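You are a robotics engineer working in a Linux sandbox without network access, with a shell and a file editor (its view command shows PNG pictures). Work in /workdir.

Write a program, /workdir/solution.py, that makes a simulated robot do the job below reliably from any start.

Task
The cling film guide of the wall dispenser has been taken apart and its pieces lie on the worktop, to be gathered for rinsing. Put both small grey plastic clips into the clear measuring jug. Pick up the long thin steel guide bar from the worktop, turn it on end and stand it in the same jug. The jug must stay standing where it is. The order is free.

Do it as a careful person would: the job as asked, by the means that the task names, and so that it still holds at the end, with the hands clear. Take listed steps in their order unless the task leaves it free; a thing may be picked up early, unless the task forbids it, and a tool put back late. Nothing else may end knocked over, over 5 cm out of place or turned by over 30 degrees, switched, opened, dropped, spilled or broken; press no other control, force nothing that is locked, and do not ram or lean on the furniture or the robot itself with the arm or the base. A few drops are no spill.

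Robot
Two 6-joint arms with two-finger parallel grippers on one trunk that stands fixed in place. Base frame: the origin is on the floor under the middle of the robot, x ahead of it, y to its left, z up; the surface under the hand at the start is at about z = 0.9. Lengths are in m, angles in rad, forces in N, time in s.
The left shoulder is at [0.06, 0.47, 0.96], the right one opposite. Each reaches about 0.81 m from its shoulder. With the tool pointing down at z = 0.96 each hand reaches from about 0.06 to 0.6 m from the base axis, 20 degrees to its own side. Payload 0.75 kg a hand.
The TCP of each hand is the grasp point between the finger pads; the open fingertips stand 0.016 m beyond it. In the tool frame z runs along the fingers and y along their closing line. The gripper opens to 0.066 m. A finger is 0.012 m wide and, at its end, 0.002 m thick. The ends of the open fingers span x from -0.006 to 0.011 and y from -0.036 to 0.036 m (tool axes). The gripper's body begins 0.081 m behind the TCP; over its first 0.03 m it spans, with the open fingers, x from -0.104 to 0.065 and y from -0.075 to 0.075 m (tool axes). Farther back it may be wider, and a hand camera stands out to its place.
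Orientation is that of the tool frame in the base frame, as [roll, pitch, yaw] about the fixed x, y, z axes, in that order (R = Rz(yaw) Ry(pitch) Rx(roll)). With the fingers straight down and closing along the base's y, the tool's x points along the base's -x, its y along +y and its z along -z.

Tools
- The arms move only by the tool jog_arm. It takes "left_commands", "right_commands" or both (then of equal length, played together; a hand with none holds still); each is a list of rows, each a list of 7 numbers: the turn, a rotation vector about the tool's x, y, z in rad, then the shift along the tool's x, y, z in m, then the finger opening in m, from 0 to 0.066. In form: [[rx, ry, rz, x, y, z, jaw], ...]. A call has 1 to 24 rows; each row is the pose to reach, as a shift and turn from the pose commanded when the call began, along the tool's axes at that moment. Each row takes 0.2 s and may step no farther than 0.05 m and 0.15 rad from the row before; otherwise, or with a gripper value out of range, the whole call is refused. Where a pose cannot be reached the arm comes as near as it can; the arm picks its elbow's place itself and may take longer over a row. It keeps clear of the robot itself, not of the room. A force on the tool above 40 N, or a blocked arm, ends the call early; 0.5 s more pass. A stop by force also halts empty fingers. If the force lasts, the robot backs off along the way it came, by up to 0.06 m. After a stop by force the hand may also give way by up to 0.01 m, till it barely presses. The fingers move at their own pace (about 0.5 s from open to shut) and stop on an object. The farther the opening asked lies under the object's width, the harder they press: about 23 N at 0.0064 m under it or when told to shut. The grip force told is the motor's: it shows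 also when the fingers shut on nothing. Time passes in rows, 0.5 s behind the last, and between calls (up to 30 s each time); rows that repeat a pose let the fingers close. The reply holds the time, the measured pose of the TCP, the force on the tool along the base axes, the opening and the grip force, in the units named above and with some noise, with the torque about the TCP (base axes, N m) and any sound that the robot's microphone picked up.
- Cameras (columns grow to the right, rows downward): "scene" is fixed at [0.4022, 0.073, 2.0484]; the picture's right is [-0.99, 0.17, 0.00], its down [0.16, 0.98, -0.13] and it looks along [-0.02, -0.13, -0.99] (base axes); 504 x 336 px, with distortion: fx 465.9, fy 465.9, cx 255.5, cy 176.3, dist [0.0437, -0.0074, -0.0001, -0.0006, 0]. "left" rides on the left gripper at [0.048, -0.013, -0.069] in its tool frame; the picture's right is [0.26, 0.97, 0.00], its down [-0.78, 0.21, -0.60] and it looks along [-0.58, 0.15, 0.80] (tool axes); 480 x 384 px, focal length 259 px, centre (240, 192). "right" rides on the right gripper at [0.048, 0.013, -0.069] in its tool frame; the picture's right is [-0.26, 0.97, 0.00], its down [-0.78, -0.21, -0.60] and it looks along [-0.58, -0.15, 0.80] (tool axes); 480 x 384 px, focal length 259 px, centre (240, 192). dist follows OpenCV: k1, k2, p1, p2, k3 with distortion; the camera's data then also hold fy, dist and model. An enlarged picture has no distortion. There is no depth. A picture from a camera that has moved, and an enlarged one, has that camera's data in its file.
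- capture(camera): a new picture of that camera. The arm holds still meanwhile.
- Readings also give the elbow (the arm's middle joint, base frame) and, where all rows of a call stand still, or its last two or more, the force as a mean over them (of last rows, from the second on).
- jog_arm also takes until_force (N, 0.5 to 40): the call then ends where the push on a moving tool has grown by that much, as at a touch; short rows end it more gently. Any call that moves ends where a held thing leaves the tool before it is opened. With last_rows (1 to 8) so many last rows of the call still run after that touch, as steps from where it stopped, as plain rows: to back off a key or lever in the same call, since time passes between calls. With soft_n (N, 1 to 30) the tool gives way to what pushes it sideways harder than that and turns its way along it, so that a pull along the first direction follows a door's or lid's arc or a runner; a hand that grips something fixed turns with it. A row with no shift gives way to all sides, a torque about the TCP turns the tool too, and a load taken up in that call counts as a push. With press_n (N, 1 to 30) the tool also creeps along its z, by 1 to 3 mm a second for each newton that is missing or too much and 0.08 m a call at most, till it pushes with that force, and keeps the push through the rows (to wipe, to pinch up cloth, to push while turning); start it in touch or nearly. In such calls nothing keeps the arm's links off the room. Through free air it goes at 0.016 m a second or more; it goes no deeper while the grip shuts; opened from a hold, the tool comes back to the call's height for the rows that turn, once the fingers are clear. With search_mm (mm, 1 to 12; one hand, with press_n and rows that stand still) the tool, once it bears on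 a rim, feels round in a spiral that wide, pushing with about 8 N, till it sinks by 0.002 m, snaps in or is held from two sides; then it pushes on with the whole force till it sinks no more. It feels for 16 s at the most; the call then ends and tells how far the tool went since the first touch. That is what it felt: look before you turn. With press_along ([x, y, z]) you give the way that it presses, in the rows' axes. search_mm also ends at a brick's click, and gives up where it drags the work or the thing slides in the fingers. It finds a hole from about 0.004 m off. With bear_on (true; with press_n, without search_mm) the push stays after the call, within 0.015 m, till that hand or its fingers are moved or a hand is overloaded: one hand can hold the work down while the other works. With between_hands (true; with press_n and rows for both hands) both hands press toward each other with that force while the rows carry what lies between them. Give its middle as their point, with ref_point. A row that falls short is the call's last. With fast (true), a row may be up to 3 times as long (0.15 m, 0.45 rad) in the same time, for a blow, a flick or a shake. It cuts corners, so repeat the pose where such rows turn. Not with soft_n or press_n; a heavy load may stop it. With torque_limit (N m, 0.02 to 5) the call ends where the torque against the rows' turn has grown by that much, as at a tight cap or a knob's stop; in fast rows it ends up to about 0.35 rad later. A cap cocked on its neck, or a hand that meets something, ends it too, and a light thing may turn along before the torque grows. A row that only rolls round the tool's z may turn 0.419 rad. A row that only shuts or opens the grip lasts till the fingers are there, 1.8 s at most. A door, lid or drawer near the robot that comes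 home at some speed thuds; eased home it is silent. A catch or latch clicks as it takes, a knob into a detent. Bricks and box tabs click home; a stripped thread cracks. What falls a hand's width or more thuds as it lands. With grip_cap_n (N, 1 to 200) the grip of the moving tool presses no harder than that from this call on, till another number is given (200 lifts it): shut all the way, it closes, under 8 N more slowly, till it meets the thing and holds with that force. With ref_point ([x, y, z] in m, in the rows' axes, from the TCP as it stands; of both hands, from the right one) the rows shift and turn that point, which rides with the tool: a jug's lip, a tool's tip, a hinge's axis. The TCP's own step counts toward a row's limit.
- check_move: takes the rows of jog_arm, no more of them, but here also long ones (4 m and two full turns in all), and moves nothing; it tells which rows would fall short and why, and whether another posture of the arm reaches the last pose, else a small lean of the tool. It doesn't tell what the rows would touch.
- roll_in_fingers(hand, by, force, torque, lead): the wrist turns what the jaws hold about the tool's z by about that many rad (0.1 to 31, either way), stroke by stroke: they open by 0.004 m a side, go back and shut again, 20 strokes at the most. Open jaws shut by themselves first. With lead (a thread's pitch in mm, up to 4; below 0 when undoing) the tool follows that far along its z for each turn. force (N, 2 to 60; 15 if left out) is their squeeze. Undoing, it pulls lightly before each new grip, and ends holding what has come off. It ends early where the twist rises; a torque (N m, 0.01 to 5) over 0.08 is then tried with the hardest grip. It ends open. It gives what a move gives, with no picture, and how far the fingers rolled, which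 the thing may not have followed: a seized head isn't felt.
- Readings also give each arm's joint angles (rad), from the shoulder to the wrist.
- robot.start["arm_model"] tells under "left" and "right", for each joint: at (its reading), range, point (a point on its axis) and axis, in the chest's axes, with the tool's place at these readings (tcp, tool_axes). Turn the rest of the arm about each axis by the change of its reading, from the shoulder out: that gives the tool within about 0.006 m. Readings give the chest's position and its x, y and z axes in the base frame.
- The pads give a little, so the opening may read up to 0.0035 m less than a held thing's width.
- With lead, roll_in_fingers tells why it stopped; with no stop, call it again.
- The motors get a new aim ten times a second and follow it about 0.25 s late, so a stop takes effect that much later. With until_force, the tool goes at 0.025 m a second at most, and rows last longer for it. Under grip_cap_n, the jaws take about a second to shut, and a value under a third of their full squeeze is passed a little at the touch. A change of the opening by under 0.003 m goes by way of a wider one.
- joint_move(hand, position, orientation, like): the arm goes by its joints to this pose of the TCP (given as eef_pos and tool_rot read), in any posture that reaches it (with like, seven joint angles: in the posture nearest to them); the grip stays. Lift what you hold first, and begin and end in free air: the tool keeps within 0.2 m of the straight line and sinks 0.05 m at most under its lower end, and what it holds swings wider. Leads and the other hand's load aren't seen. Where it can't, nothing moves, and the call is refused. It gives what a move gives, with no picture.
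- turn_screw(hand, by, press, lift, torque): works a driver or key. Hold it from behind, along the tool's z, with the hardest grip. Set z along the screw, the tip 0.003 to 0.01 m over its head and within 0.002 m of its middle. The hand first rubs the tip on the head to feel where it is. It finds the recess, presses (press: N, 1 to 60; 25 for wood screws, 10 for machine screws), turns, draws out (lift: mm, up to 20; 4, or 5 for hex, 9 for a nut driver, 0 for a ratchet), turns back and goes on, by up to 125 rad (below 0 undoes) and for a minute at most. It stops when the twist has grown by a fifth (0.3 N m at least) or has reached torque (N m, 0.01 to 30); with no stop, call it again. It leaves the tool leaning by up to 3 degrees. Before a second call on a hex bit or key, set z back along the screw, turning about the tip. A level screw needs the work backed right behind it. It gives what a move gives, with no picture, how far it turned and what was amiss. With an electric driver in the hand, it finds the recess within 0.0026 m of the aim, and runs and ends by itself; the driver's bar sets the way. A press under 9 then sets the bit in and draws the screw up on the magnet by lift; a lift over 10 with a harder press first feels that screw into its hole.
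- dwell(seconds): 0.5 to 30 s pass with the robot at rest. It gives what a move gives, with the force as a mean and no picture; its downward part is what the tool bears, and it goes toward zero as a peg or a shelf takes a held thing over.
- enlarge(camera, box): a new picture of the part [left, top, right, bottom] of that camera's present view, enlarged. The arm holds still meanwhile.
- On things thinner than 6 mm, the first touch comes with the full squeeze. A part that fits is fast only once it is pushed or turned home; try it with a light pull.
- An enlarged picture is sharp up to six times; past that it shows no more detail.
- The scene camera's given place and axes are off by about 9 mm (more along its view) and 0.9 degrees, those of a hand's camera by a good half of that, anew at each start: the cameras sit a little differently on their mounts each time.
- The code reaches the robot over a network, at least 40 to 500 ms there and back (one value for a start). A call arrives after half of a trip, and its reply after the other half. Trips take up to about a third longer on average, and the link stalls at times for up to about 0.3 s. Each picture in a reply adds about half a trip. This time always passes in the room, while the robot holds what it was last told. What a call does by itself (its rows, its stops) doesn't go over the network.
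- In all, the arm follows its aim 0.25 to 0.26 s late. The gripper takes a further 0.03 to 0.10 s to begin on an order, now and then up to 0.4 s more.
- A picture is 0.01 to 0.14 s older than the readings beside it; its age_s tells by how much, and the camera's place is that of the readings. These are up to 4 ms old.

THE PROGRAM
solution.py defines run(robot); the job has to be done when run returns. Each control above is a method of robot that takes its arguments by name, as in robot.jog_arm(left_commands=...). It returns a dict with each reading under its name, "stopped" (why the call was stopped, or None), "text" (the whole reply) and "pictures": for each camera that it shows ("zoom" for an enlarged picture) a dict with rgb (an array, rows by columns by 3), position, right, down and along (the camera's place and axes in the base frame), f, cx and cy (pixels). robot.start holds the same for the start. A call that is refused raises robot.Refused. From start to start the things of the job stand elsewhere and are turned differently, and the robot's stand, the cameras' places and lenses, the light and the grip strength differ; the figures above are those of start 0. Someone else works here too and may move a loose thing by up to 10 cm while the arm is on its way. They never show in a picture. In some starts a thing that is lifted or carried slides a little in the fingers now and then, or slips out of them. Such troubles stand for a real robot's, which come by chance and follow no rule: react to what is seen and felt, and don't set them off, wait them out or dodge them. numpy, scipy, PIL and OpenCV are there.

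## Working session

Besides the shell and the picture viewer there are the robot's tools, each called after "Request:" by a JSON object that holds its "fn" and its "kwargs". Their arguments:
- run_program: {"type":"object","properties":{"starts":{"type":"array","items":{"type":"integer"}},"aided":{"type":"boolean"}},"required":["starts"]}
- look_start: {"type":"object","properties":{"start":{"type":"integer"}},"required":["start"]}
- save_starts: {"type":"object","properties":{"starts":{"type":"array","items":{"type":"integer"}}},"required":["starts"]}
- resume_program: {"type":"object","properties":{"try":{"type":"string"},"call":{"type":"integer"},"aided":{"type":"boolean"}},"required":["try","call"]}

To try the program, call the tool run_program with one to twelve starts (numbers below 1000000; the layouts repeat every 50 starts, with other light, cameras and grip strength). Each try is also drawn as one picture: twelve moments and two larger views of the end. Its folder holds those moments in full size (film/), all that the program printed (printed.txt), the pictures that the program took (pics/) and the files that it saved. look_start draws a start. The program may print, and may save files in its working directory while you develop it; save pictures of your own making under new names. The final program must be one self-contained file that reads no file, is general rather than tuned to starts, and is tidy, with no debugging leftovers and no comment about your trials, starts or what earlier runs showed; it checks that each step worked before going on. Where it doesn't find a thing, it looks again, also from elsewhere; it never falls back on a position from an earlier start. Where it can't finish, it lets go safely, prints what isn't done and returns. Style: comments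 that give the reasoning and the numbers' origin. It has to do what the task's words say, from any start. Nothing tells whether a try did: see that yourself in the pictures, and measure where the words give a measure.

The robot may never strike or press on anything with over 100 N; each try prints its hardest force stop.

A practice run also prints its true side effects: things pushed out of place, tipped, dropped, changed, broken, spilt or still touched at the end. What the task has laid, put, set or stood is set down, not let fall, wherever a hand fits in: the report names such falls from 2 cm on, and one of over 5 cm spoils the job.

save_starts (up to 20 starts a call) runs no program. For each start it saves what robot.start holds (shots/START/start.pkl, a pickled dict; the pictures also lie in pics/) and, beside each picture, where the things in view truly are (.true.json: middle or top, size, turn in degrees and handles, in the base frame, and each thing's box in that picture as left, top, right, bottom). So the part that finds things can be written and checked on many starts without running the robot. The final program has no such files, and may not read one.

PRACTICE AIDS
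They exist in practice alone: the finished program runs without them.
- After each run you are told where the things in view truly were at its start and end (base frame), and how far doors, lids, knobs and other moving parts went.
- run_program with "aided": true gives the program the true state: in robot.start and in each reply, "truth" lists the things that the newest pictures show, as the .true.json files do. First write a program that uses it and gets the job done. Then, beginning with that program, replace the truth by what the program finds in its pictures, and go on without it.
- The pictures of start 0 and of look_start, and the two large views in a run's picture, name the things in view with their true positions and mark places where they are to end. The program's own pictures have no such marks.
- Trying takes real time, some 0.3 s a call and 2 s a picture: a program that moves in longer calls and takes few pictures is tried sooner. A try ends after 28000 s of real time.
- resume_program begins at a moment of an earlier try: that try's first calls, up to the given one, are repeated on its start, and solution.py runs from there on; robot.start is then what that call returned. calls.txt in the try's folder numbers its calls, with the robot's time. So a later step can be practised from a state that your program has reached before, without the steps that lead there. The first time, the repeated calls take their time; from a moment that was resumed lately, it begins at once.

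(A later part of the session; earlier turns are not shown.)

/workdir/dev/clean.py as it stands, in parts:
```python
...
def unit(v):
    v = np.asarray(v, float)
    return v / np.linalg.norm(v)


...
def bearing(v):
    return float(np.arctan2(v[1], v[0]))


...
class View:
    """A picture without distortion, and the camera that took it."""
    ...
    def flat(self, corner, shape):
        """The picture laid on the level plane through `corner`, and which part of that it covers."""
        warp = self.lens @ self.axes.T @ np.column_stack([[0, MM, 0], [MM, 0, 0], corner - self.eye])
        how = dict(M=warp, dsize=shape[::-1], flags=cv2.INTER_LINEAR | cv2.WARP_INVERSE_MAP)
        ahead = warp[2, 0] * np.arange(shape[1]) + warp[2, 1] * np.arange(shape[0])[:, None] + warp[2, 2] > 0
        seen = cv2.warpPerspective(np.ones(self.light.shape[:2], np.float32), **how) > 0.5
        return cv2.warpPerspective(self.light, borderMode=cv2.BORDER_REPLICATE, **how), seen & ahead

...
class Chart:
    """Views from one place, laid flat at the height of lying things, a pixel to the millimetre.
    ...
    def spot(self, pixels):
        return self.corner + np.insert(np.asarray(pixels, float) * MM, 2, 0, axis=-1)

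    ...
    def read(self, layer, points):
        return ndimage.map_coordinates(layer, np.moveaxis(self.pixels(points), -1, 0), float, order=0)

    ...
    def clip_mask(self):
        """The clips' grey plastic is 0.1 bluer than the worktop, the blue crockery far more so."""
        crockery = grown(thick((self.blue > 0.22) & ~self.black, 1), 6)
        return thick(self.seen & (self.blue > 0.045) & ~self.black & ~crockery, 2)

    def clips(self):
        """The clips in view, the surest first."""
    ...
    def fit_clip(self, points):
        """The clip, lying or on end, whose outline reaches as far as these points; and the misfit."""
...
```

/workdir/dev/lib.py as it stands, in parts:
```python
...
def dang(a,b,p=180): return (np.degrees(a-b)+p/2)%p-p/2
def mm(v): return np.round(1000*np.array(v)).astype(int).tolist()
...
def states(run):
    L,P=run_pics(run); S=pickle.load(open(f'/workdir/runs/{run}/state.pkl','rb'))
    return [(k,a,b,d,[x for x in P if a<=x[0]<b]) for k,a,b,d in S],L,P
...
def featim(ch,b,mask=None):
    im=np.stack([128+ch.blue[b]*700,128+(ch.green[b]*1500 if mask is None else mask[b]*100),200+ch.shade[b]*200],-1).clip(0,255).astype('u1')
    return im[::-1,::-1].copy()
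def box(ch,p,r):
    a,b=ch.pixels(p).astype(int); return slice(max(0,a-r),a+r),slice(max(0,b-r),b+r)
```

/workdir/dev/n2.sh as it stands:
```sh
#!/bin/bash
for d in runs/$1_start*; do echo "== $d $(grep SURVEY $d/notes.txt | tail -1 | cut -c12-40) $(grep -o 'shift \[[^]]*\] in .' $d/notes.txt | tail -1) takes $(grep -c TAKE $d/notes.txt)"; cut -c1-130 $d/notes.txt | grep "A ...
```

Request:
{"fn": "run_program", "kwargs": {"starts": [53,60,72,73,85,86,139,62,66,79], "aided": true}}

```text
start 53: the program ran to its end; ended at 339 s after 203 calls; force stops 0; side effects: none; picture: runs/020_start53/film.png
truly, at the start (base frame, m): film clip middle [0.278, -0.008, 0.907], turned -16.0 degrees; measuring jug middle [0.532, 0.104, 0.972], turned -102.0 degrees; guide bar middle [0.396, 0.017, 0.907], turned 83.0 degrees; lid middle [0.59, 0.5, 0.959], turned -84.0 degrees; food box middle [0.59, 0.5, 0.93], turned -84.0 degrees; film clip's sprung half middle [0.248, -0.196, 0.908], turned to -6.0 degrees (shut -6.0, open 28.0); bread roll middle [0.59, 0.32, 0.923]; tomato middle [0.63, -0.51, 0.931], turned -90.0 degrees; side plate middle [0.62, -0.52, 0.91], turned -70.0 degrees; cherry tomato middle [0.594, -0.291, 0.922], turned -10.0 degrees; cherry tomato middle [0.61, -0.318, 0.922], turned -90.0 degrees; cereal bowl middle [0.61, -0.3, 0.934], turned -90.0 degrees; cherry tomato middle [0.626, -0.291, 0.922], turned -50.0 degrees
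truly, at the end (base frame, m): measuring jug middle [0.531, 0.104, 0.972], turned -101.0 degrees; film clip middle [0.544, 0.123, 0.912], turned 172.0 degrees; guide bar middle [0.479, 0.104, 1.059], turned 21.0 degrees; bread roll middle [0.59, 0.32, 0.923]; tomato middle [0.63, -0.51, 0.931], turned -90.0 degrees; side plate middle [0.62, -0.52, 0.91], turned -70.0 degrees; cherry tomato middle [0.594, -0.291, 0.922], turned -10.0 degrees; cherry tomato middle [0.61, -0.318, 0.922], turned -90.0 degrees; cereal bowl middle [0.61, -0.3, 0.934], turned -90.0 degrees; cherry tomato middle [0.626, -0.291, 0.922], turned -50.0 degrees
truly, parts that move: film clip's sprung half turns from -6 (shut) to 28 (open) degrees: -6 at the start, -6 to -6 on the way, -6 at the end; film clip's sprung half turns from -6 (shut) to 28 (open) degrees: -6 at the start, -6 to -6 on the way, -6 at the end; film clip's sprung half turns from -6 (shut) to 28 (open) degrees: -6 at the start, -6 to -6 on the way, -6 at the end; top right kitchen unit drawer slides from 0 (shut) to 575 (open) mm: 0 at the start, 0 to 0 on the way, 0 at the end; film clip's sprung half turns from -6 (shut) to 28 (open) degrees: -6 at the start, -6 to -6 on the way, -6 at the end; second right kitchen unit drawer slides from 0 (shut) to 575 (open) mm: 0 at the start, 0 to 0 on the way, 0 at the end; film clip's sprung half turns from -6 (shut) to 28 (open) degrees: -6 at the start, -6 to -6 on the way, -6 at the end; film clip's sprung half turns from -6 (shut) to 28 (open) degrees: -6.1 at the start, -6.1 to -6.1 on the way, -6.1 at the end
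setback: the left hand does not find the thing where it lay
done: both clips and the bar are in the jug

start 60: the program ran to its end; ended at 282 s after 192 calls; force stops 0; side effects: none; picture: runs/020_start60/film.png
truly, at the start (base frame, m): film clip middle [0.315, 0.147, 0.907], turned 12.0 degrees; measuring jug middle [0.573, -0.105, 0.972], turned 78.0 degrees; film clip middle [0.446, -0.135, 0.907], turned 139.0 degrees; guide bar middle [0.374, -0.06, 0.907], turned -81.0 degrees; lid middle [0.59, 0.45, 0.959], turned -84.0 degrees; food box middle [0.59, 0.45, 0.93], turned -84.0 degrees; cherry tomato middle [0.594, -0.341, 0.922], turned -10.0 degrees; cherry tomato middle [0.61, -0.368, 0.922], turned -90.0 degrees; cereal bowl middle [0.61, -0.35, 0.934], turned -90.0 degrees; tomato middle [0.63, -0.56, 0.931], turned -90.0 degrees; film clip's sprung half middle [0.317, 0.138, 0.908], turned to -6.0 degrees (shut -6.0, open 28.0); side plate middle [0.62, -0.57, 0.91], turned -70.0 degrees; bread roll middle [0.59, 0.27, 0.923]; cherry tomato middle [0.626, -0.341, 0.922], turned -50.0 degrees; film clip's sprung half middle [0.453, -0.128, 0.908], turned to -6.0 degrees (shut -6.0, open 28.0)
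truly, at the end (base frame, m): film clip middle [0.594, -0.136, 0.908], turned 11.0 degrees; measuring jug middle [0.571, -0.105, 0.972], turned 78.0 degrees; film clip middle [0.536, -0.119, 0.91], turned 95.0 degrees; guide bar middle [0.512, -0.13, 1.058], turned -167.0 degrees; lid middle [0.59, 0.45, 0.959], turned -84.0 degrees; food box middle [0.59, 0.45, 0.93], turned -84.0 degrees; cherry tomato middle [0.594, -0.341, 0.922], turned -10.0 degrees; cherry tomato middle [0.61, -0.368, 0.922], turned -90.0 degrees; cereal bowl middle [0.61, -0.35, 0.934], turned -90.0 degrees; tomato middle [0.63, -0.56, 0.931], turned -90.0 degrees; side plate middle [0.62, -0.57, 0.91], turned -70.0 degrees; bread roll middle [0.59, 0.27, 0.923]; cherry tomato middle [0.626, -0.341, 0.922], turned -50.0 degrees
truly, parts that move: film clip's sprung half turns from -6 (shut) to 28 (open) degrees: -6 at the start, -6 to -6 on the way, -6 at the end; film clip's sprung half turns from -6 (shut) to 28 (open) degrees: -6 at the start, -6 to -6 on the way, -6 at the end; film clip's sprung half turns from -6 (shut) to 28 (open) degrees: -6 at the start, -6 to -6 on the way, -6 at the end; film clip's sprung half turns from -6 (shut) to 28 (open) degrees: -6.1 at the start, -6.1 to -6.1 on the way, -6.1 at the end; film clip's sprung half turns from -6 (shut) to 28 (open) degrees: -6.1 at the start, -6.1 to -6.1 on the way, -6.1 at the end; film clip's sprung half turns from -6 (shut) to 28 (open) degrees: -6.1 at the start, -6.1 to -6.1 on the way, -6.1 at the end; film clip's sprung half turns from -6 (shut) to 28 (open) degrees: -6.1 at the start, -6.1 to -6.1 on the way, -6.1 at the end; film clip's sprung half turns from -6 (shut) to 28 (open) degrees: -6.1 at the start,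 -6.1 to -6.1 on the way, -6.1 at the end
setback: the hand and the scene camera disagree about a clip's place
setback: the right hand does not find the thing where it lay
done: both clips and the bar are in the jug

start 72: the program ran to its end; ended at 262 s after 200 calls; force stops 0; side effects: none; picture: runs/020_start72/film.png
truly, at the start (base frame, m): film clip middle [0.31, 0.109, 0.907], turned -149.0 degrees; measuring jug middle [0.551, 0.06, 0.972], turned -133.0 degrees; film clip middle [0.367, -0.181, 0.907], turned 8.0 degrees; guide bar middle [0.41, -0.04, 0.907], turned -90.0 degrees; film clip's sprung half middle [0.368, -0.19, 0.908], turned to -6.0 degrees (shut -6.0, open 28.0); lid middle [0.64, 0.45, 0.959], turned -84.0 degrees; food box middle [0.64, 0.45, 0.93], turned -84.0 degrees; film clip's sprung half middle [0.305, 0.117, 0.908], turned to -6.0 degrees (shut -6.0, open 28.0); cherry tomato middle [0.644, -0.341, 0.922], turned -10.0 degrees; cherry tomato middle [0.66, -0.368, 0.922], turned -90.0 degrees; cereal bowl middle [0.66, -0.35, 0.934], turned -90.0 degrees
truly, at the end (base frame, m): measuring jug middle [0.552, 0.061, 0.972], turned -133.0 degrees; film clip middle [0.552, 0.075, 0.91], turned 87.0 degrees; guide bar middle [0.521, 0.032, 1.058], turned -135.0 degrees; cherry tomato middle [0.644, -0.341, 0.922], turned -10.0 degrees
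truly, parts that move: film clip's sprung half turns from -6 (shut) to 28 (open) degrees: -6 at the start, -6 to -6 on the way, -6 at the end; film clip's sprung half turns from -6 (shut) to 28 (open) degrees: -6 at the start, -6 to -6 on the way, -6 at the end; top left kitchen unit drawer slides from 0 (shut) to 575 (open) mm: 0 at the start, 0 to 0 on the way, 0 at the end; film clip's sprung half turns from -6 (shut) to 28 (open) degrees: -6.1 at the start, -6.1 to -6.1 on the way, -6.1 at the end; film clip's sprung half turns from -6 (shut) to 28 (open) degrees: -6.1 at the start, -6.1 to -6.1 on the way, -6.1 at the end; film clip's sprung half turns from -6 (shut) to 28 (open) degrees: -6.1 at the start, -6.1 to -6.1 on the way, -6.1 at the end; film clip's sprung half turns from -6 (shut) to 28 (open) degrees: -6.1 at the start, -6.1 to -6.1 on the way, -6.1 at the end; film clip's sprung half turns from -6 (shut) to 28 (open) degrees: -6.1 at the start, -6.1 to -6.1 on the way, -6.1 at the end
done: both clips and the bar are in the jug

start 73: the program ran to its end; ended at 233 s after 171 calls; force stops 0; side effects: none; picture: runs/020_start73/film.png
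truly, at the start (base frame, m): film clip middle [0.253, 0.203, 0.907], turned -3.0 degrees; measuring jug middle [0.492, 0.096, 0.972], turned -126.0 degrees; film clip middle [0.309, -0.06, 0.907], turned -58.0 degrees; guide bar middle [0.372, 0.049, 0.907], turned -90.0 degrees; lid middle [0.59, 0.5, 0.959], turned -84.0 degrees; food box middle [0.59, 0.5, 0.93], turned -84.0 degrees; film clip's sprung half middle [0.253, 0.194, 0.908], turned to -6.0 degrees (shut -6.0, open 28.0); bread roll middle [0.59, 0.32, 0.923]; tomato middle [0.63, -0.51, 0.931], turned -90.0 degrees; side plate middle [0.62, -0.52, 0.91], turned -70.0 degrees; cherry tomato middle [0.594, -0.291, 0.922], turned -10.0 degrees; cherry tomato middle [0.61, -0.318, 0.922], turned -90.0 degrees; cereal bowl middle [0.61, -0.3, 0.934], turned -90.0 degrees; cherry tomato middle [0.626, -0.291, 0.922], turned -50.0 degrees; top left kitchen unit drawer middle [0.521, 0.495, 0.777], slid to 0.0 (shut 0.0, open 0.575)
truly, at the end (base frame, m): measuring jug middle [0.491, 0.098, 0.972], turned -126.0 degrees; guide bar middle [0.469, 0.159, 1.059], turned -56.0 degrees; lid middle [0.59, 0.5, 0.959], turned -84.0 degrees; food box middle [0.59, 0.5, 0.93], turned -84.0 degrees; tomato middle [0.63, -0.51, 0.931], turned -90.0 degrees; side plate middle [0.62, -0.52, 0.91], turned -70.0 degrees; bread roll middle [0.59, 0.32, 0.923]; cherry tomato middle [0.594, -0.291, 0.922], turned -10.0 degrees; cherry tomato middle [0.61, -0.318, 0.922], turned -90.0 degrees; cereal bowl middle [0.61, -0.3, 0.934], turned -90.0 degrees; cherry tomato middle [0.626, -0.291, 0.922], turned -50.0 degrees; top left kitchen unit drawer middle [0.521, 0.495, 0.777], slid to 0.0 (shut 0.0, open 0.575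)
truly, parts that move: film clip's sprung half turns from -6 (shut) to 28 (open) degrees: -6 at the start, -6 to -6 on the way, -6 at the end; top left kitchen unit drawer slides from 0 (shut) to 575 (open) mm: 0 at the start, 0 to 0 on the way, 0 at the end; film clip's sprung half turns from -6 (shut) to 28 (open) degrees: -6 at the start, -6.1 to -6 on the way, -6.1 at the end; film clip's sprung half turns from -6 (shut) to 28 (open) degrees: -6 at the start, -6 to -6 on the way, -6 at the end; top right kitchen unit drawer slides from 0 (shut) to 575 (open) mm: 0 at the start, 0 to 0 on the way, 0 at the end; film clip's sprung half turns from -6 (shut) to 28 (open) degrees: -6.1 at the start, -6.1 to -6.1 on the way, -6.1 at the end; film clip's sprung half turns from -6 (shut) to 28 (open) degrees: -6.1 at the start, -6.1 to -6.1 on the way, -6.1 at the end; film clip's sprung half turns from -6 (shut) to 28 (open) degrees: -6.1 at the start, -6.1 to -6.1 on the way, -6.1 at the end
setback: the hand and the scene camera disagree about a clip's place
done: both clips and the bar are in the jug

start 85: the program ran to its end; ended at 247 s after 166 calls; force stops 0; side effects: none; picture: runs/020_start85/film.png
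truly, at the start (base frame, m): film clip middle [0.414, 0.067, 0.907], turned -12.0 degrees; measuring jug middle [0.457, -0.044, 0.972], turned 83.0 degrees; film clip middle [0.282, -0.048, 0.907], turned -144.0 degrees; guide bar middle [0.36, 0.06, 0.907], turned -90.0 degrees; lid middle [0.59, 0.55, 0.959], turned -84.0 degrees; food box middle [0.59, 0.55, 0.93], turned -84.0 degrees; bread roll middle [0.59, 0.37, 0.923]; tomato middle [0.63, -0.46, 0.931], turned -90.0 degrees; side plate middle [0.62, -0.47, 0.91], turned -70.0 degrees; cherry tomato middle [0.61, -0.268, 0.922], turned -90.0 degrees; cherry tomato middle [0.594, -0.241, 0.922], turned -10.0 degrees; cereal bowl middle [0.61, -0.25, 0.934], turned -90.0 degrees; top left kitchen unit drawer middle [0.521, 0.545, 0.777], slid to 0.0 (shut 0.0, open 0.575)
truly, at the end (base frame, m): film clip middle [0.451, -0.058, 0.911], turned -90.0 degrees; measuring jug middle [0.457, -0.045, 0.972], turned 83.0 degrees; film clip middle [0.422, -0.076, 0.912], turned -49.0 degrees; guide bar middle [0.446, -0.004, 1.059], turned -76.0 degrees; lid middle [0.59, 0.55, 0.959], turned -84.0 degrees; food box middle [0.59, 0.55, 0.93], turned -84.0 degrees; bread roll middle [0.59, 0.37, 0.923]; tomato middle [0.63, -0.46, 0.931], turned -90.0 degrees; side plate middle [0.62, -0.47, 0.91], turned -70.0 degrees; cherry tomato middle [0.61, -0.268, 0.922], turned -90.0 degrees; cherry tomato middle [0.594, -0.241, 0.922], turned -10.0 degrees; cereal bowl middle [0.61, -0.25, 0.934], turned -90.0 degrees; top left kitchen unit drawer middle [0.521, 0.545, 0.777], slid to 0.0 (shut 0.0, open 0.575)
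truly, parts that move: top left kitchen unit drawer slides from 0 (shut) to 575 (open) mm: 0 at the start, 0 to 0 on the way, 0 at the end; film clip's sprung half turns from -6 (shut) to 28 (open) degrees: -6 at the start, -6 to -6 on the way, -6 at the end; film clip's sprung half turns from -6 (shut) to 28 (open) degrees: -6 at the start, -6 to -6 on the way, -6 at the end; top right kitchen unit drawer slides from 0 (shut) to 575 (open) mm: 0 at the start, 0 to 0 on the way, 0 at the end; second right kitchen unit drawer slides from 0 (shut) to 575 (open) mm: 0 at the start, 0 to 0 on the way, 0 at the end; film clip's sprung half turns from -6 (shut) to 28 (open) degrees: -6.1 at the start, -6.1 to -6.1 on the way, -6.1 at the end; film clip's sprung half turns from -6 (shut) to 28 (open) degrees: -6.1 at the start, -6.1 to -6.1 on the way, -6.1 at the end; film clip's sprung half turns from -6 (shut) to 28 (open) degrees: -6.1 at the start, -6.1 to -6.1 on the way, -6.1 at the end
done: both clips and the bar are in the jug

start 86: the program ran to its end; ended at 245 s after 154 calls; force stops 0; side effects: none; picture: runs/020_start86/film.png
truly, at the start (base frame, m): film clip middle [0.304, 0.122, 0.907], turned -22.0 degrees; measuring jug middle [0.591, -0.183, 0.972], turned -100.0 degrees; film clip middle [0.374, -0.131, 0.907], turned -52.0 degrees; guide bar middle [0.363, -0.029, 0.907], turned -173.0 degrees; lid middle [0.59, 0.4, 0.959], turned -84.0 degrees; food box middle [0.59, 0.4, 0.93], turned -84.0 degrees; cherry tomato middle [0.594, -0.391, 0.922], turned -10.0 degrees; cereal bowl middle [0.61, -0.4, 0.934], turned -90.0 degrees; cherry tomato middle [0.61, -0.418, 0.922], turned -90.0 degrees; cherry tomato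 middle [0.626, -0.391, 0.922], turned -50.0 degrees; film clip's sprung half middle [0.366, -0.137, 0.908], turned to -6.0 degrees (shut -6.0, open 28.0); tomato middle [0.63, -0.61, 0.931], turned -90.0 degrees; side plate middle [0.62, -0.62, 0.91], turned -70.0 degrees; film clip's sprung half middle [0.301, 0.113, 0.908], turned to -6.0 degrees (shut -6.0, open 28.0); sponge middle [0.62, 0.66, 0.916]; bread roll middle [0.59, 0.22, 0.923]
truly, at the end (base frame, m): measuring jug middle [0.591, -0.184, 0.972], turned -100.0 degrees; film clip middle [0.56, -0.154, 0.91], turned -130.0 degrees; guide bar middle [0.548, -0.204, 1.058], turned -140.0 degrees; lid middle [0.59, 0.4, 0.959], turned -84.0 degrees; food box middle [0.59, 0.4, 0.93], turned -84.0 degrees; cherry tomato middle [0.594, -0.391, 0.922], turned -10.0 degrees; cereal bowl middle [0.61, -0.4, 0.934], turned -90.0 degrees; cherry tomato middle [0.61, -0.418, 0.922], turned -90.0 degrees; cherry tomato middle [0.626, -0.391, 0.922], turned -50.0 degrees; tomato middle [0.63, -0.61, 0.931], turned -90.0 degrees; side plate middle [0.62, -0.62, 0.91], turned -70.0 degrees; sponge middle [0.62, 0.66, 0.916]; bread roll middle [0.59, 0.22, 0.923]
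truly, parts that move: film clip's sprung half turns from -6 (shut) to 28 (open) degrees: -6 at the start, -6 to -6 on the way, -6 at the end; film clip's sprung half turns from -6 (shut) to 28 (open) degrees: -6 at the start, -6 to -6 on the way, -6 at the end; film clip's sprung half turns from -6 (shut) to 28 (open) degrees: -6.1 at the start, -6.1 to -6.1 on the way, -6.1 at the end; film clip's sprung half turns from -6 (shut) to 28 (open) degrees: -6.1 at the start, -6.1 to -6.1 on the way, -6.1 at the end; film clip's sprung half turns from -6 (shut) to 28 (open) degrees: -6.1 at the start, -6.1 to -6.1 on the way, -6.1 at the end; film clip's sprung half turns from -6 (shut) to 28 (open) degrees: -6.1 at the start, -6.1 to -6.1 on the way, -6.1 at the end; film clip's sprung half turns from -6 (shut) to 28 (open) degrees: -6.1 at the start, -6.1 to -6 on the way, -6 at the end; dispenser lid turns from 0 (shut) to 102 (open) degrees: 101.7 at the start, 101.7 to 101.7 on the way, 101.7 at the end
done: both clips and the bar are in the jug

start 139: the program ran to its end; ended at 511 s after 349 calls; force stops 0; side effects: none; picture: runs/020_start139/film.png
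truly, at the start (base frame, m): measuring jug middle [0.687, -0.15, 0.972], turned 38.0 degrees; film clip middle [0.519, -0.052, 0.907], turned -110.0 degrees; guide bar middle [0.448, -0.131, 0.907], turned 87.0 degrees; film clip's sprung half middle [0.457, 0.145, 0.908], turned to -6.0 degrees (shut -6.0, open 28.0)
truly, at the end (base frame, m): film clip middle [0.68, -0.197, 0.916], turned 11.0 degrees; measuring jug middle [0.685, -0.15, 0.972], turned 37.0 degrees; film clip middle [0.649, -0.146, 0.915], turned 104.0 degrees; guide bar middle [0.617, -0.17, 1.058], turned 3.0 degrees
truly, parts that move: film clip's sprung half turns from -6 (shut) to 28 (open) degrees: -6 at the start, -6.1 to -6 on the way, -6 at the end; top right kitchen unit drawer slides from 0 (shut) to 575 (open) mm: 0 at the start, 0 to 0 on the way, 0 at the end; second right kitchen unit drawer slides from 0 (shut) to 575 (open) mm: 0 at the start, 0 to 0 on the way, 0 at the end; film clip's sprung half turns from -6 (shut) to 28 (open) degrees: -6 at the start, -6 to -6 on the way, -6 at the end; film clip's sprung half turns from -6 (shut) to 28 (open) degrees: -6 at the start, -6 to -6 on the way, -6 at the end; film clip's sprung half turns from -6 (shut) to 28 (open) degrees: -6 at the start, -6 to -6 on the way, -6 at the end; film clip's sprung half turns from -6 (shut) to 28 (open) degrees: -6.1 at the start, -6.1 to -6.1 on the way, -6.1 at the end; film clip's sprung half turns from -6 (shut) to 28 (open) degrees: -6.1 at the start, -6.1 to -6.1 on the way, -6.1 at the end
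setback: the right hand does not find the thing where it lay
setback: the right hand does not find the thing where it lay
setback: the right hand does not find the thing where it lay
setback: the right hand does not find the thing where it lay
done: both clips and the bar are in the jug

start 62: the program ran to its end; ended at 221 s after 169 calls; force stops 0; side effects: none; picture: runs/020_start62/film.png
truly, at the start (base frame, m): film clip middle [0.243, 0.155, 0.907], turned -23.0 degrees; measuring jug middle [0.493, 0.02, 0.972], turned -155.0 degrees; film clip middle [0.397, -0.14, 0.907], turned 95.0 degrees; guide bar middle [0.36, -0.04, 0.907], turned -90.0 degrees; lid middle [0.59, 0.45, 0.959], turned -84.0 degrees; food box middle [0.59, 0.45, 0.93], turned -84.0 degrees; cherry tomato middle [0.594, -0.341, 0.922], turned -10.0 degrees; cherry tomato middle [0.61, -0.368, 0.922], turned -90.0 degrees; cereal bowl middle [0.61, -0.35, 0.934], turned -90.0 degrees; tomato middle [0.63, -0.56, 0.931], turned -90.0 degrees; film clip's sprung half middle [0.239, 0.146, 0.908], turned to -6.0 degrees (shut -6.0, open 28.0); side plate middle [0.62, -0.57, 0.91], turned -70.0 degrees; bread roll middle [0.59, 0.27, 0.923]; cherry tomato middle [0.626, -0.341, 0.922], turned -50.0 degrees; film clip's sprung half middle [0.406, -0.139, 0.908], turned to -6.0 degrees (shut -6.0, open 28.0)
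truly, at the end (base frame, m): film clip middle [0.48, 0.049, 0.91], turned -140.0 degrees; measuring jug middle [0.493, 0.02, 0.972], turned -155.0 degrees; guide bar middle [0.452, 0.011, 1.059], turned -162.0 degrees; cherry tomato middle [0.594, -0.341, 0.922], turned -10.0 degrees; cherry tomato middle [0.61, -0.368, 0.922], turned -90.0 degrees; cereal bowl middle [0.61, -0.35, 0.934], turned -90.0 degrees; tomato middle [0.63, -0.56, 0.931], turned -90.0 degrees; side plate middle [0.62, -0.57, 0.91], turned -70.0 degrees; bread roll middle [0.59, 0.27, 0.923]; cherry tomato middle [0.626, -0.341, 0.922], turned -50.0 degrees; top left kitchen unit drawer middle [0.521, 0.445, 0.777], slid to 0.0 (shut 0.0, open 0.575)
truly, parts that move: film clip's sprung half turns from -6 (shut) to 28 (open) degrees: -6 at the start, -6 to -6 on the way, -6 at the end; film clip's sprung half turns from -6 (shut) to 28 (open) degrees: -6 at the start, -6 to -6 on the way, -6 at the end; top right kitchen unit drawer slides from 0 (shut) to 575 (open) mm: 0 at the start, 0 to 0 on the way, 0 at the end; top left kitchen unit drawer slides from 0 (shut) to 575 (open) mm: 0 at the start, 0 to 0 on the way, 0 at the end; film clip's sprung half turns from -6 (shut) to 28 (open) degrees: -6.1 at the start, -6.1 to -6.1 on the way, -6.1 at the end; film clip's sprung half turns from -6 (shut) to 28 (open) degrees: -6.1 at the start, -6.1 to -6.1 on the way, -6.1 at the end; film clip's sprung half turns from -6 (shut) to 28 (open) degrees: -6.1 at the start, -6.1 to -6.1 on the way, -6.1 at the end; film clip's sprung half turns from -6 (shut) to 28 (open) degrees: -6.1 at the start, -6.1 to -6.1 on the way, -6.1 at the end
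setback: the right hand does not find the thing where it lay
done: both clips and the bar are in the jug

start 66: the program ran to its end; ended at 220 s after 193 calls; force stops 0; side effects: none; picture: runs/020_start66/film.png
truly, at the start (base frame, m): film clip middle [0.26, -0.039, 0.907], turned 76.0 degrees; measuring jug middle [0.535, -0.058, 0.972], turned 111.0 degrees; film clip middle [0.424, -0.16, 0.907], turned 127.0 degrees; guide bar middle [0.347, -0.12, 0.907], turned -90.0 degrees; lid middle [0.59, 0.45, 0.959], turned -84.0 degrees; food box middle [0.59, 0.45, 0.93], turned -84.0 degrees; cherry tomato middle [0.594, -0.341, 0.922], turned -10.0 degrees; cherry tomato middle [0.61, -0.368, 0.922], turned -90.0 degrees; cereal bowl middle [0.61, -0.35, 0.934], turned -90.0 degrees; tomato middle [0.63, -0.56, 0.931], turned -90.0 degrees; side plate middle [0.62, -0.57, 0.91], turned -70.0 degrees; cherry tomato middle [0.626, -0.341, 0.922], turned -50.0 degrees; bread roll middle [0.59, 0.27, 0.923]; film clip's sprung half middle [0.432, -0.154, 0.908], turned to -6.0 degrees (shut -6.0, open 28.0); top left kitchen unit drawer middle [0.521, 0.445, 0.777], slid to 0.0 (shut 0.0, open 0.575)
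truly, at the end (base frame, m): measuring jug middle [0.534, -0.059, 0.972], turned 111.0 degrees; guide bar middle [0.524, -0.128, 1.058], turned -103.0 degrees; lid middle [0.59, 0.45, 0.959], turned -84.0 degrees; food box middle [0.59, 0.45, 0.93], turned -84.0 degrees; cherry tomato middle [0.594, -0.341, 0.922], turned -10.0 degrees; cherry tomato middle [0.61, -0.368, 0.922], turned -90.0 degrees; cereal bowl middle [0.61, -0.35, 0.934], turned -90.0 degrees; tomato middle [0.63, -0.56, 0.931], turned -90.0 degrees; side plate middle [0.62, -0.57, 0.91], turned -70.0 degrees; bread roll middle [0.59, 0.27, 0.923]; cherry tomato middle [0.626, -0.341, 0.922], turned -50.0 degrees; top left kitchen unit drawer middle [0.521, 0.445, 0.777], slid to 0.0 (shut 0.0, open 0.575)
truly, parts that move: film clip's sprung half turns from -6 (shut) to 28 (open) degrees: -6 at the start, -6 to -6 on the way, -6 at the end; top left kitchen unit drawer slides from 0 (shut) to 575 (open) mm: 0 at the start, 0 to 0 on the way, 0 at the end; film clip's sprung half turns from -6 (shut) to 28 (open) degrees: -6 at the start, -6 to -6 on the way, -6 at the end; film clip's sprung half turns from -6 (shut) to 28 (open) degrees: -6 at the start, -6 to -6 on the way, -6 at the end; top right kitchen unit drawer slides from 0 (shut) to 575 (open) mm: 0 at the start, 0 to 0 on the way, 0 at the end; film clip's sprung half turns from -6 (shut) to 28 (open) degrees: -6 at the start, -6 to -6 on the way, -6 at the end; second right kitchen unit drawer slides from 0 (shut) to 575 (open) mm: 0 at the start, 0 to 0 on the way, 0 at the end; film clip's sprung half turns from -6 (shut) to 28 (open) degrees: -6 at the start, -6 to -6 on the way, -6 at the end
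setback: the right hand does not find the thing where it lay
done: both clips and the bar are in the jug

start 79: the program ran to its end; ended at 348 s after 208 calls; force stops 0; side effects: none; picture: runs/020_start79/film.png
truly, at the start (base frame, m): film clip middle [0.308, 0.085, 0.907], turned 144.0 degrees; measuring jug middle [0.485, -0.024, 0.972], turned -56.0 degrees; film clip middle [0.399, -0.199, 0.907], turned -139.0 degrees; guide bar middle [0.36, -0.04, 0.907], turned -90.0 degrees; lid middle [0.59, 0.45, 0.959], turned -84.0 degrees; food box middle [0.59, 0.45, 0.93], turned -84.0 degrees; film clip's sprung half middle [0.392, -0.192, 0.908], turned to -6.0 degrees (shut -6.0, open 28.0); cherry tomato middle [0.594, -0.341, 0.922], turned -10.0 degrees; cherry tomato middle [0.61, -0.368, 0.922], turned -90.0 degrees; cereal bowl middle [0.61, -0.35, 0.934], turned -90.0 degrees; tomato middle [0.63, -0.56, 0.931], turned -90.0 degrees; side plate middle [0.62, -0.57, 0.91], turned -70.0 degrees; bread roll middle [0.59, 0.27, 0.923]; cherry tomato middle [0.626, -0.341, 0.922], turned -50.0 degrees
truly, at the end (base frame, m): film clip middle [0.467, -0.023, 0.908], turned -69.0 degrees; measuring jug middle [0.486, -0.024, 0.972], turned -56.0 degrees; guide bar middle [0.427, -0.038, 1.059], turned -156.0 degrees; lid middle [0.59, 0.45, 0.959], turned -84.0 degrees; food box middle [0.59, 0.45, 0.93], turned -84.0 degrees; cherry tomato middle [0.594, -0.341, 0.922], turned -10.0 degrees; cherry tomato middle [0.61, -0.368, 0.922], turned -90.0 degrees; cereal bowl middle [0.61, -0.35, 0.934], turned -90.0 degrees; tomato middle [0.63, -0.56, 0.931], turned -90.0 degrees; bread roll middle [0.59, 0.27, 0.923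]; side plate middle [0.62, -0.57, 0.91], turned -70.0 degrees; cherry tomato middle [0.626, -0.341, 0.922], turned -50.0 degrees
truly, parts that move: film clip's sprung half turns from -6 (shut) to 28 (open) degrees: -6 at the start, -6 to -6 on the way, -6 at the end; film clip's sprung half turns from -6 (shut) to 28 (open) degrees: -6 at the start, -6 to -6 on the way, -6 at the end; film clip's sprung half turns from -6 (shut) to 28 (open) degrees: -6 at the start, -6 to -6 on the way, -6 at the end; film clip's sprung half turns from -6 (shut) to 28 (open) degrees: -6.1 at the start, -6.1 to -6.1 on the way, -6.1 at the end; film clip's sprung half turns from -6 (shut) to 28 (open) degrees: -6.1 at the start, -6.1 to -6.1 on the way, -6.1 at the end; film clip's sprung half turns from -6 (shut) to 28 (open) degrees: -6.1 at the start, -6.1 to -6.1 on the way, -6.1 at the end; film clip's sprung half turns from -6 (shut) to 28 (open) degrees: -6.1 at the start, -6.1 to -6.1 on the way, -6.1 at the end; film clip's sprung half turns from -6 (shut) to 28 (open) degrees: -6.1 at the start, -6.1 to -6.1 on the way, -6.1 at the end
setback: the right hand does not find the thing where it lay
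setback: the right hand could not line up with the thing
done: both clips and the bar are in the jug
```

```bash
cd /workdir && dev/n2.sh 020; grep -v "take SETBACK the .* hand does\|width\|thud\|RECOVER" runs/020_start139/notes.txt | cut -c1-190 | head -50; echo;  grep -v "take SETBACK the .* hand does\|width\|thud\|RECOVER" runs/020_start79/notes.txt | cut -c1-190 | head -30
```

```text
== runs/020_start139 jug [675, -159] [1, -1] bar N shift [-1, 5] in 2 takes 10
 91 LAY_DOWN
195 LAY_DOWN
230 LAY_DOWN
334   AT FLOOR foot(side,lat,z) [-14, 5, 4] rim r 30 lean 17
== runs/020_start53 jug [536, 120] [2, 3] bar Non shift [2, 13] in 2 takes 5
 91 LAY_DOWN
190   AT FLOOR foot(side,lat,z) [-18, -14, 4] rim r 33 lean 19
== runs/020_start60 jug [564, -114] [-4, 4] bar N shift [4, 29] in 2 takes 5
179   AT FLOOR foot(side,lat,z) [-18, 5, 4] rim r 26 lean 17
== runs/020_start62 jug [504, 26] [-2, 0] bar Non shift [-8, 3] in 2 takes 4
155   AT FLOOR foot(side,lat,z) [-10, -15, 5] rim r 36 lean 17
== runs/020_start66 jug [548, -76] [9, -4] bar No shift [-11, -5] in 2 takes 4
180   AT FLOOR foot(side,lat,z) [-8, 1, 4] rim r 30 lean 15
== runs/020_start72 jug [560, 70] [-1, -1] bar No shift [-1, 10] in 2 takes 4
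 68 LAY_DOWN
186   AT FLOOR foot(side,lat,z) [-13, 1, 4] rim r 31 lean 17
== runs/020_start73 jug [499, 110] [0, 1] bar Non shift [2, -23] in 2 takes 4
158   AT FLOOR foot(side,lat,z) [-21, -1, 5] rim r 24 lean 18
== runs/020_start79 jug [481, -12] [3, 0] bar Non shift [-7, -9] in 2 takes 5
196   AT FLOOR foot(side,lat,z) [-25, 0, 4] rim r 26 lean 20
== runs/020_start85 jug [459, -62] [3, -4] bar No shift [8, 4] in 2 takes 3
152   AT FLOOR foot(side,lat,z) [-21, -6, 3] rim r 29 lean 19
== runs/020_start86 jug [585, -165] [-9, 5] bar N shift [8, -2] in 2 takes 3
140   AT FLOOR foot(side,lat,z) [-17, -8, 4] rim r 24 lean 16
 11 SURVEY jug [677, -164] [1, -6] bar [456, -138] [9, -7] clips [[516, -57], [453, 143]] true [[515, -51, 907]] shift [0, 0] in 0 standing False
 11 TAKE clip right [516, -57] [  0. -22.   0.] 0.0 0.038 cost 1.5
 13   sight shift [0, 5] off(tool) [33, -4] h 90 ang 1
 18 sight SETBACK the right hand does not find the thing where it lay
 31 SURVEY jug [677, -164] [1, -6] bar [456, -138] [9, -7] clips [[530, -2], [453, 143]] true [[529, 4, 907]] shift [0, 0] in 0 standing False
 31 TAKE clip right [530, -2] [198. -32.  10.] 0.0 0.038 cost 5.0
 34   sight shift [1, 8] off(tool) [39, -22] h 82 ang 4
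 39   sight shift [-2, 0] off(tool) [-3, 0] h 27 ang 3
 42   touch True over lowest 22
 43   sight shift [-1, 1] off(tool) [-4, 0] h 7 ang 3
 48 PUT_IN_JUG
 76 SURVEY jug [676, -159] [0, -1] bar [456, -132] [9, -1] clips [[452, 149]] true [[655, -144, 915]] shift [-1, 5] in 1 standing False
 76 TAKE clip left [452, 149] [90. 24.  0.] 0.0 0.052 cost 4.0
 78   sight shift [0, 3] off(tool) [-28, -3] h 94 ang 1
 82   sight shift [2, 1] off(tool) [0, 2] h 29 ang 0
 86   touch True over lowest 17
 87   sight shift [4, -2] off(tool) [-4, 3] h 2 ang 3
 91 LAY_DOWN
 95   touch True over lowest 22
110 SURVEY jug [676, -159] [0, -1] bar [456, -132] [9, -1] clips [[522, 14]] true [[523, 14, 907], [655, -144, 915]] shift [-1, 5] in 1 standing False
110 TAKE clip right [522, 14] [180.  33.   0.] 0.0 0.038 cost 2.7
112   sight shift [6, 6] off(tool) [-50, 4] h 85 ang 1
117   sight shift [-1, 1] off(tool) [-1, 2] h 19 ang 1
119   touch True over lowest 20
120 sight SETBACK the right hand does not find the thing where it lay
133 SURVEY jug [676, -159] [0, -1] bar [456, -130] [9, 1] clips [[522, 14]] true [[523, 14, 907], [655, -144, 915]] shift [-1, 5] in 1 standing False
133 TAKE clip right [522, 14] [180.  33.   0.] 0.0 0.038 cost 2.7
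135   sight shift [6, 6] off(tool) [-49, 0] h 87 ang 6
140   sight shift [-2, 0] off(tool) [1, 3] h 25 ang 3
143   touch True over lowest 19
144 sight SETBACK the right hand does not find the thing where it lay
157 SURVEY jug [676, -159] [0, -1] bar [456, -130] [9, 1] clips [[522, 14]] true [[523, 14, 907], [655, -144, 915]] shift [-1, 5] in 1 standing False
157 TAKE clip right [522, 14] [180.  33.   0.] 0.0 0.038 cost 2.7
159   sight shift [5, 5] off(tool) [-48, -1] h 87 ang 3
162   sight shift [-2, 0] off(tool) [2, 1] h 30 ang 3
165   touch True over lowest 19
166 sight SETBACK the right hand does not find the thing where it lay
179 SURVEY jug [676, -159] [0, -1] bar [456, -130] [9, 1] clips [[522, 14]] true [[523, 14, 907], [655, -144, 915]] shift [-1, 5] in 1 standing False
179 TAKE clip left [522, 14] [90. 33.  0.] 0.0 0.052 cost 5.2
181   sight shift [-1, 6] off(tool) [-36, 0] h 87 ang 1
186   sight shift [2, 0] off(tool) [-1, 1] h 26 ang 0
189   touch True over lowest 17
190   sight shift [-1, 1] off(tool) [1, 1] h 2 ang 3
195 LAY_DOWN
200   touch True over lowest 23
215 SURVEY jug [676, -159] [0, -1] bar [456, -130] [9, 1] clips [[530, 11]] true [[531, 11, 907], [655, -144, 915]] shift [-1, 5] in 1 standing False
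215 TAKE clip left [530, 11] [270. -32.   0.] 0.0 0.052 cost 5.3
217   sight shift [1, 4] off(tool) [36, -1] h 83 ang 1
222   sight shift [1, 1] off(tool) [0, 0] h 25 ang 0
225   touch True over lowest 16

  8 SURVEY jug [489, -3] [12, 9] bar [375, -32] [15, 8] clips [[323, 97], [406, -185], [800, 276], [770, 264]] true [[310, 88, 907], [397, -196, 907]] shift [0, 0] in 0 standing False
  8 TAKE clip left [323, 97] [0. 0. 0.] 0.0 0.038 cost 0.0
 10   sight shift [-8, -9] off(tool) [-2, -14] h 98 ang 3
 15   sight shift [-2, -2] off(tool) [-1, -3] h 25 ang 3
 19   touch True over lowest 16
 20   sight shift [0, 0] off(tool) [-1, -2] h 1 ang 3
 24 PUT_IN_JUG
 49 SURVEY jug [481, -12] [4, 0] bar [367, -40] [7, 0] clips [[399, -194], [764, 255], [794, 267]] true [[466, -21, 908], [397, -196, 907]] shift [-7, -9] in 1 standing False
 49 TAKE clip right [399, -194] [162.   0.   0.] 0.0 0.038 cost 1.7
 51   sight shift [0, -8] off(tool) [1, -6] h 99 ang 3
 54 sight SETBACK the right hand does not find the thing where it lay
 64 SURVEY jug [481, -12] [4, 0] bar [367, -40] [7, 0] clips [[403, -138], [789, 267], [762, 255]] true [[466, -21, 908], [400, -140, 907]] shift [-7, -9] in 1 standing False
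 64 TAKE clip right [403, -138] [180.  24.   0.] 0.0 0.038 cost 2.4
 66   sight shift [-5, -7] off(tool) [-28, 3] h 95 ang 1
 69   sight shift [0, 2] off(tool) [-1, 0] h 30 ang 3
 72   touch True over lowest 17
 73   sight shift [1, 0] off(tool) [-1, -3] h 2 ang 15
 78   sight shift [-1, -1] off(tool) [0, 2] h 31 ang 18
 82   sight shift [1, -1] off(tool) [1, -1] h 30 ang 6
 86   touch True over lowest 17
 87   sight shift [1, 0] off(tool) [0, -2] h 2 ang 21
 92   sight shift [-2, 0] off(tool) [-1, 3] h 30 ang 21
 92 take SETBACK the right hand could not line up with the thing
102 SURVEY jug [481, -12] [4, 0] bar [367, -40] [7, 0] clips [[403, -138], [793, 266], [762, 254]] true [[466, -21, 908], [400, -140, 907]] shift [-7, -9] in 1 standing False
102 TAKE clip right [403, -138] [252. -12.   0.] 0.0 0.052 cost 4.3
105   sight shift [-1, -8] off(tool) [14, 2] h 97 ang 2
110   sight shift [0, 2] off(tool) [1, -3] h 26 ang 1
114   touch True over lowest 16
115   sight shift [0, 1] off(tool) [1, -4] h 1 ang 0
119   sight shift [0, -1] off(tool) [-1, 1] h 31 ang 3
```

```bash
cd /workdir && cat > dev/v29.py <<'EOF'
exec(open('dev/lib.py').read())
rows=[]
for spec in sys.argv[1:]:
    run,i=spec.split(':'); S,L,P=states(run); sv=[s for s in S if s[0]=='sight' and s[2]==int(i)][0]
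    p=sv[4][0][2]; v=View(p); d=sv[3]
    if d['mounts']: v.eye=v.eye+d['pose'][1]@np.median(d['mounts'],axis=0)
    n=d['thing']['middle']; ch=Chart([v],n-0.14,n+0.14); b=box(ch,n,50); m=ch.clip_mask()
    parts,cnt=ndimage.label(m); info=[]
    for k in range(1,cnt+1):
        pts=ch.spot(np.argwhere(parts==k))
        if len(pts)>100 and np.linalg.norm(pts.mean(0)-n)<0.04:
            c,mis=ch.fit_clip(pts); info.append((len(pts),mm(c.middle-n)[:2],round(dang(bearing(c.axis),bearing(d['thing']['axis']))),round(mis*1000,1),'view %.0f'%np.degrees(np.arccos(unit(ch.eye-c.middle)[2])),round(float(np.percentile(ch.shade[parts==k],25)),2),np.percentile(ch.blue[parts==k],[50,95]).round(2).tolist()))
    print(spec,info,len(ch.clips()))
    raw=cv2.resize(p['rgb'][...,::-1],(300,240)); fl=(np.exp(v.flat(ch.corner,ch.seen.shape)[0][b])-6).clip(0,255).astype('u1')[::-1,::-1,::-1]
    rows.append(np.hstack([raw,cv2.resize(fl,(240,240)),cv2.resize(featim(ch,b,m),(240,240))]))
if len(rows)%2: rows.append(rows[0]*0)
cv2.imwrite('dev/m.png',np.vstack([np.hstack(rows[i:i+2]) for i in range(0,len(rows),2)]))
EOF
python dev/v29.py 020_start139:117 020_start139:120 020_start79:69 020_start79:73 020_start79:78 020_start79:87
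```

```text
020_start139:117 [(503, [-1, 1], 0, np.float64(3.1), 'view 49', -0.53, [0.08, 0.09])] 1
020_start139:120 [(424, [0, 2], 3, np.float64(4.4), 'view 58', -0.59, [0.07, 0.08])] 0
020_start79:69 [(502, [0, 2], 3, np.float64(2.8), 'view 45', -0.33, [0.1, 0.11])] 1
020_start79:73 [(555, [1, 0], 12, np.float64(3.1), 'view 56', -0.42, [0.08, 0.11])] 1
020_start79:78 [(518, [-1, -1], -18, np.float64(2.5), 'view 44', -0.29, [0.1, 0.11])] 2
020_start79:87 [(555, [1, 0], 15, np.float64(3.2), 'view 56', -0.45, [0.08, 0.11])] 1
```

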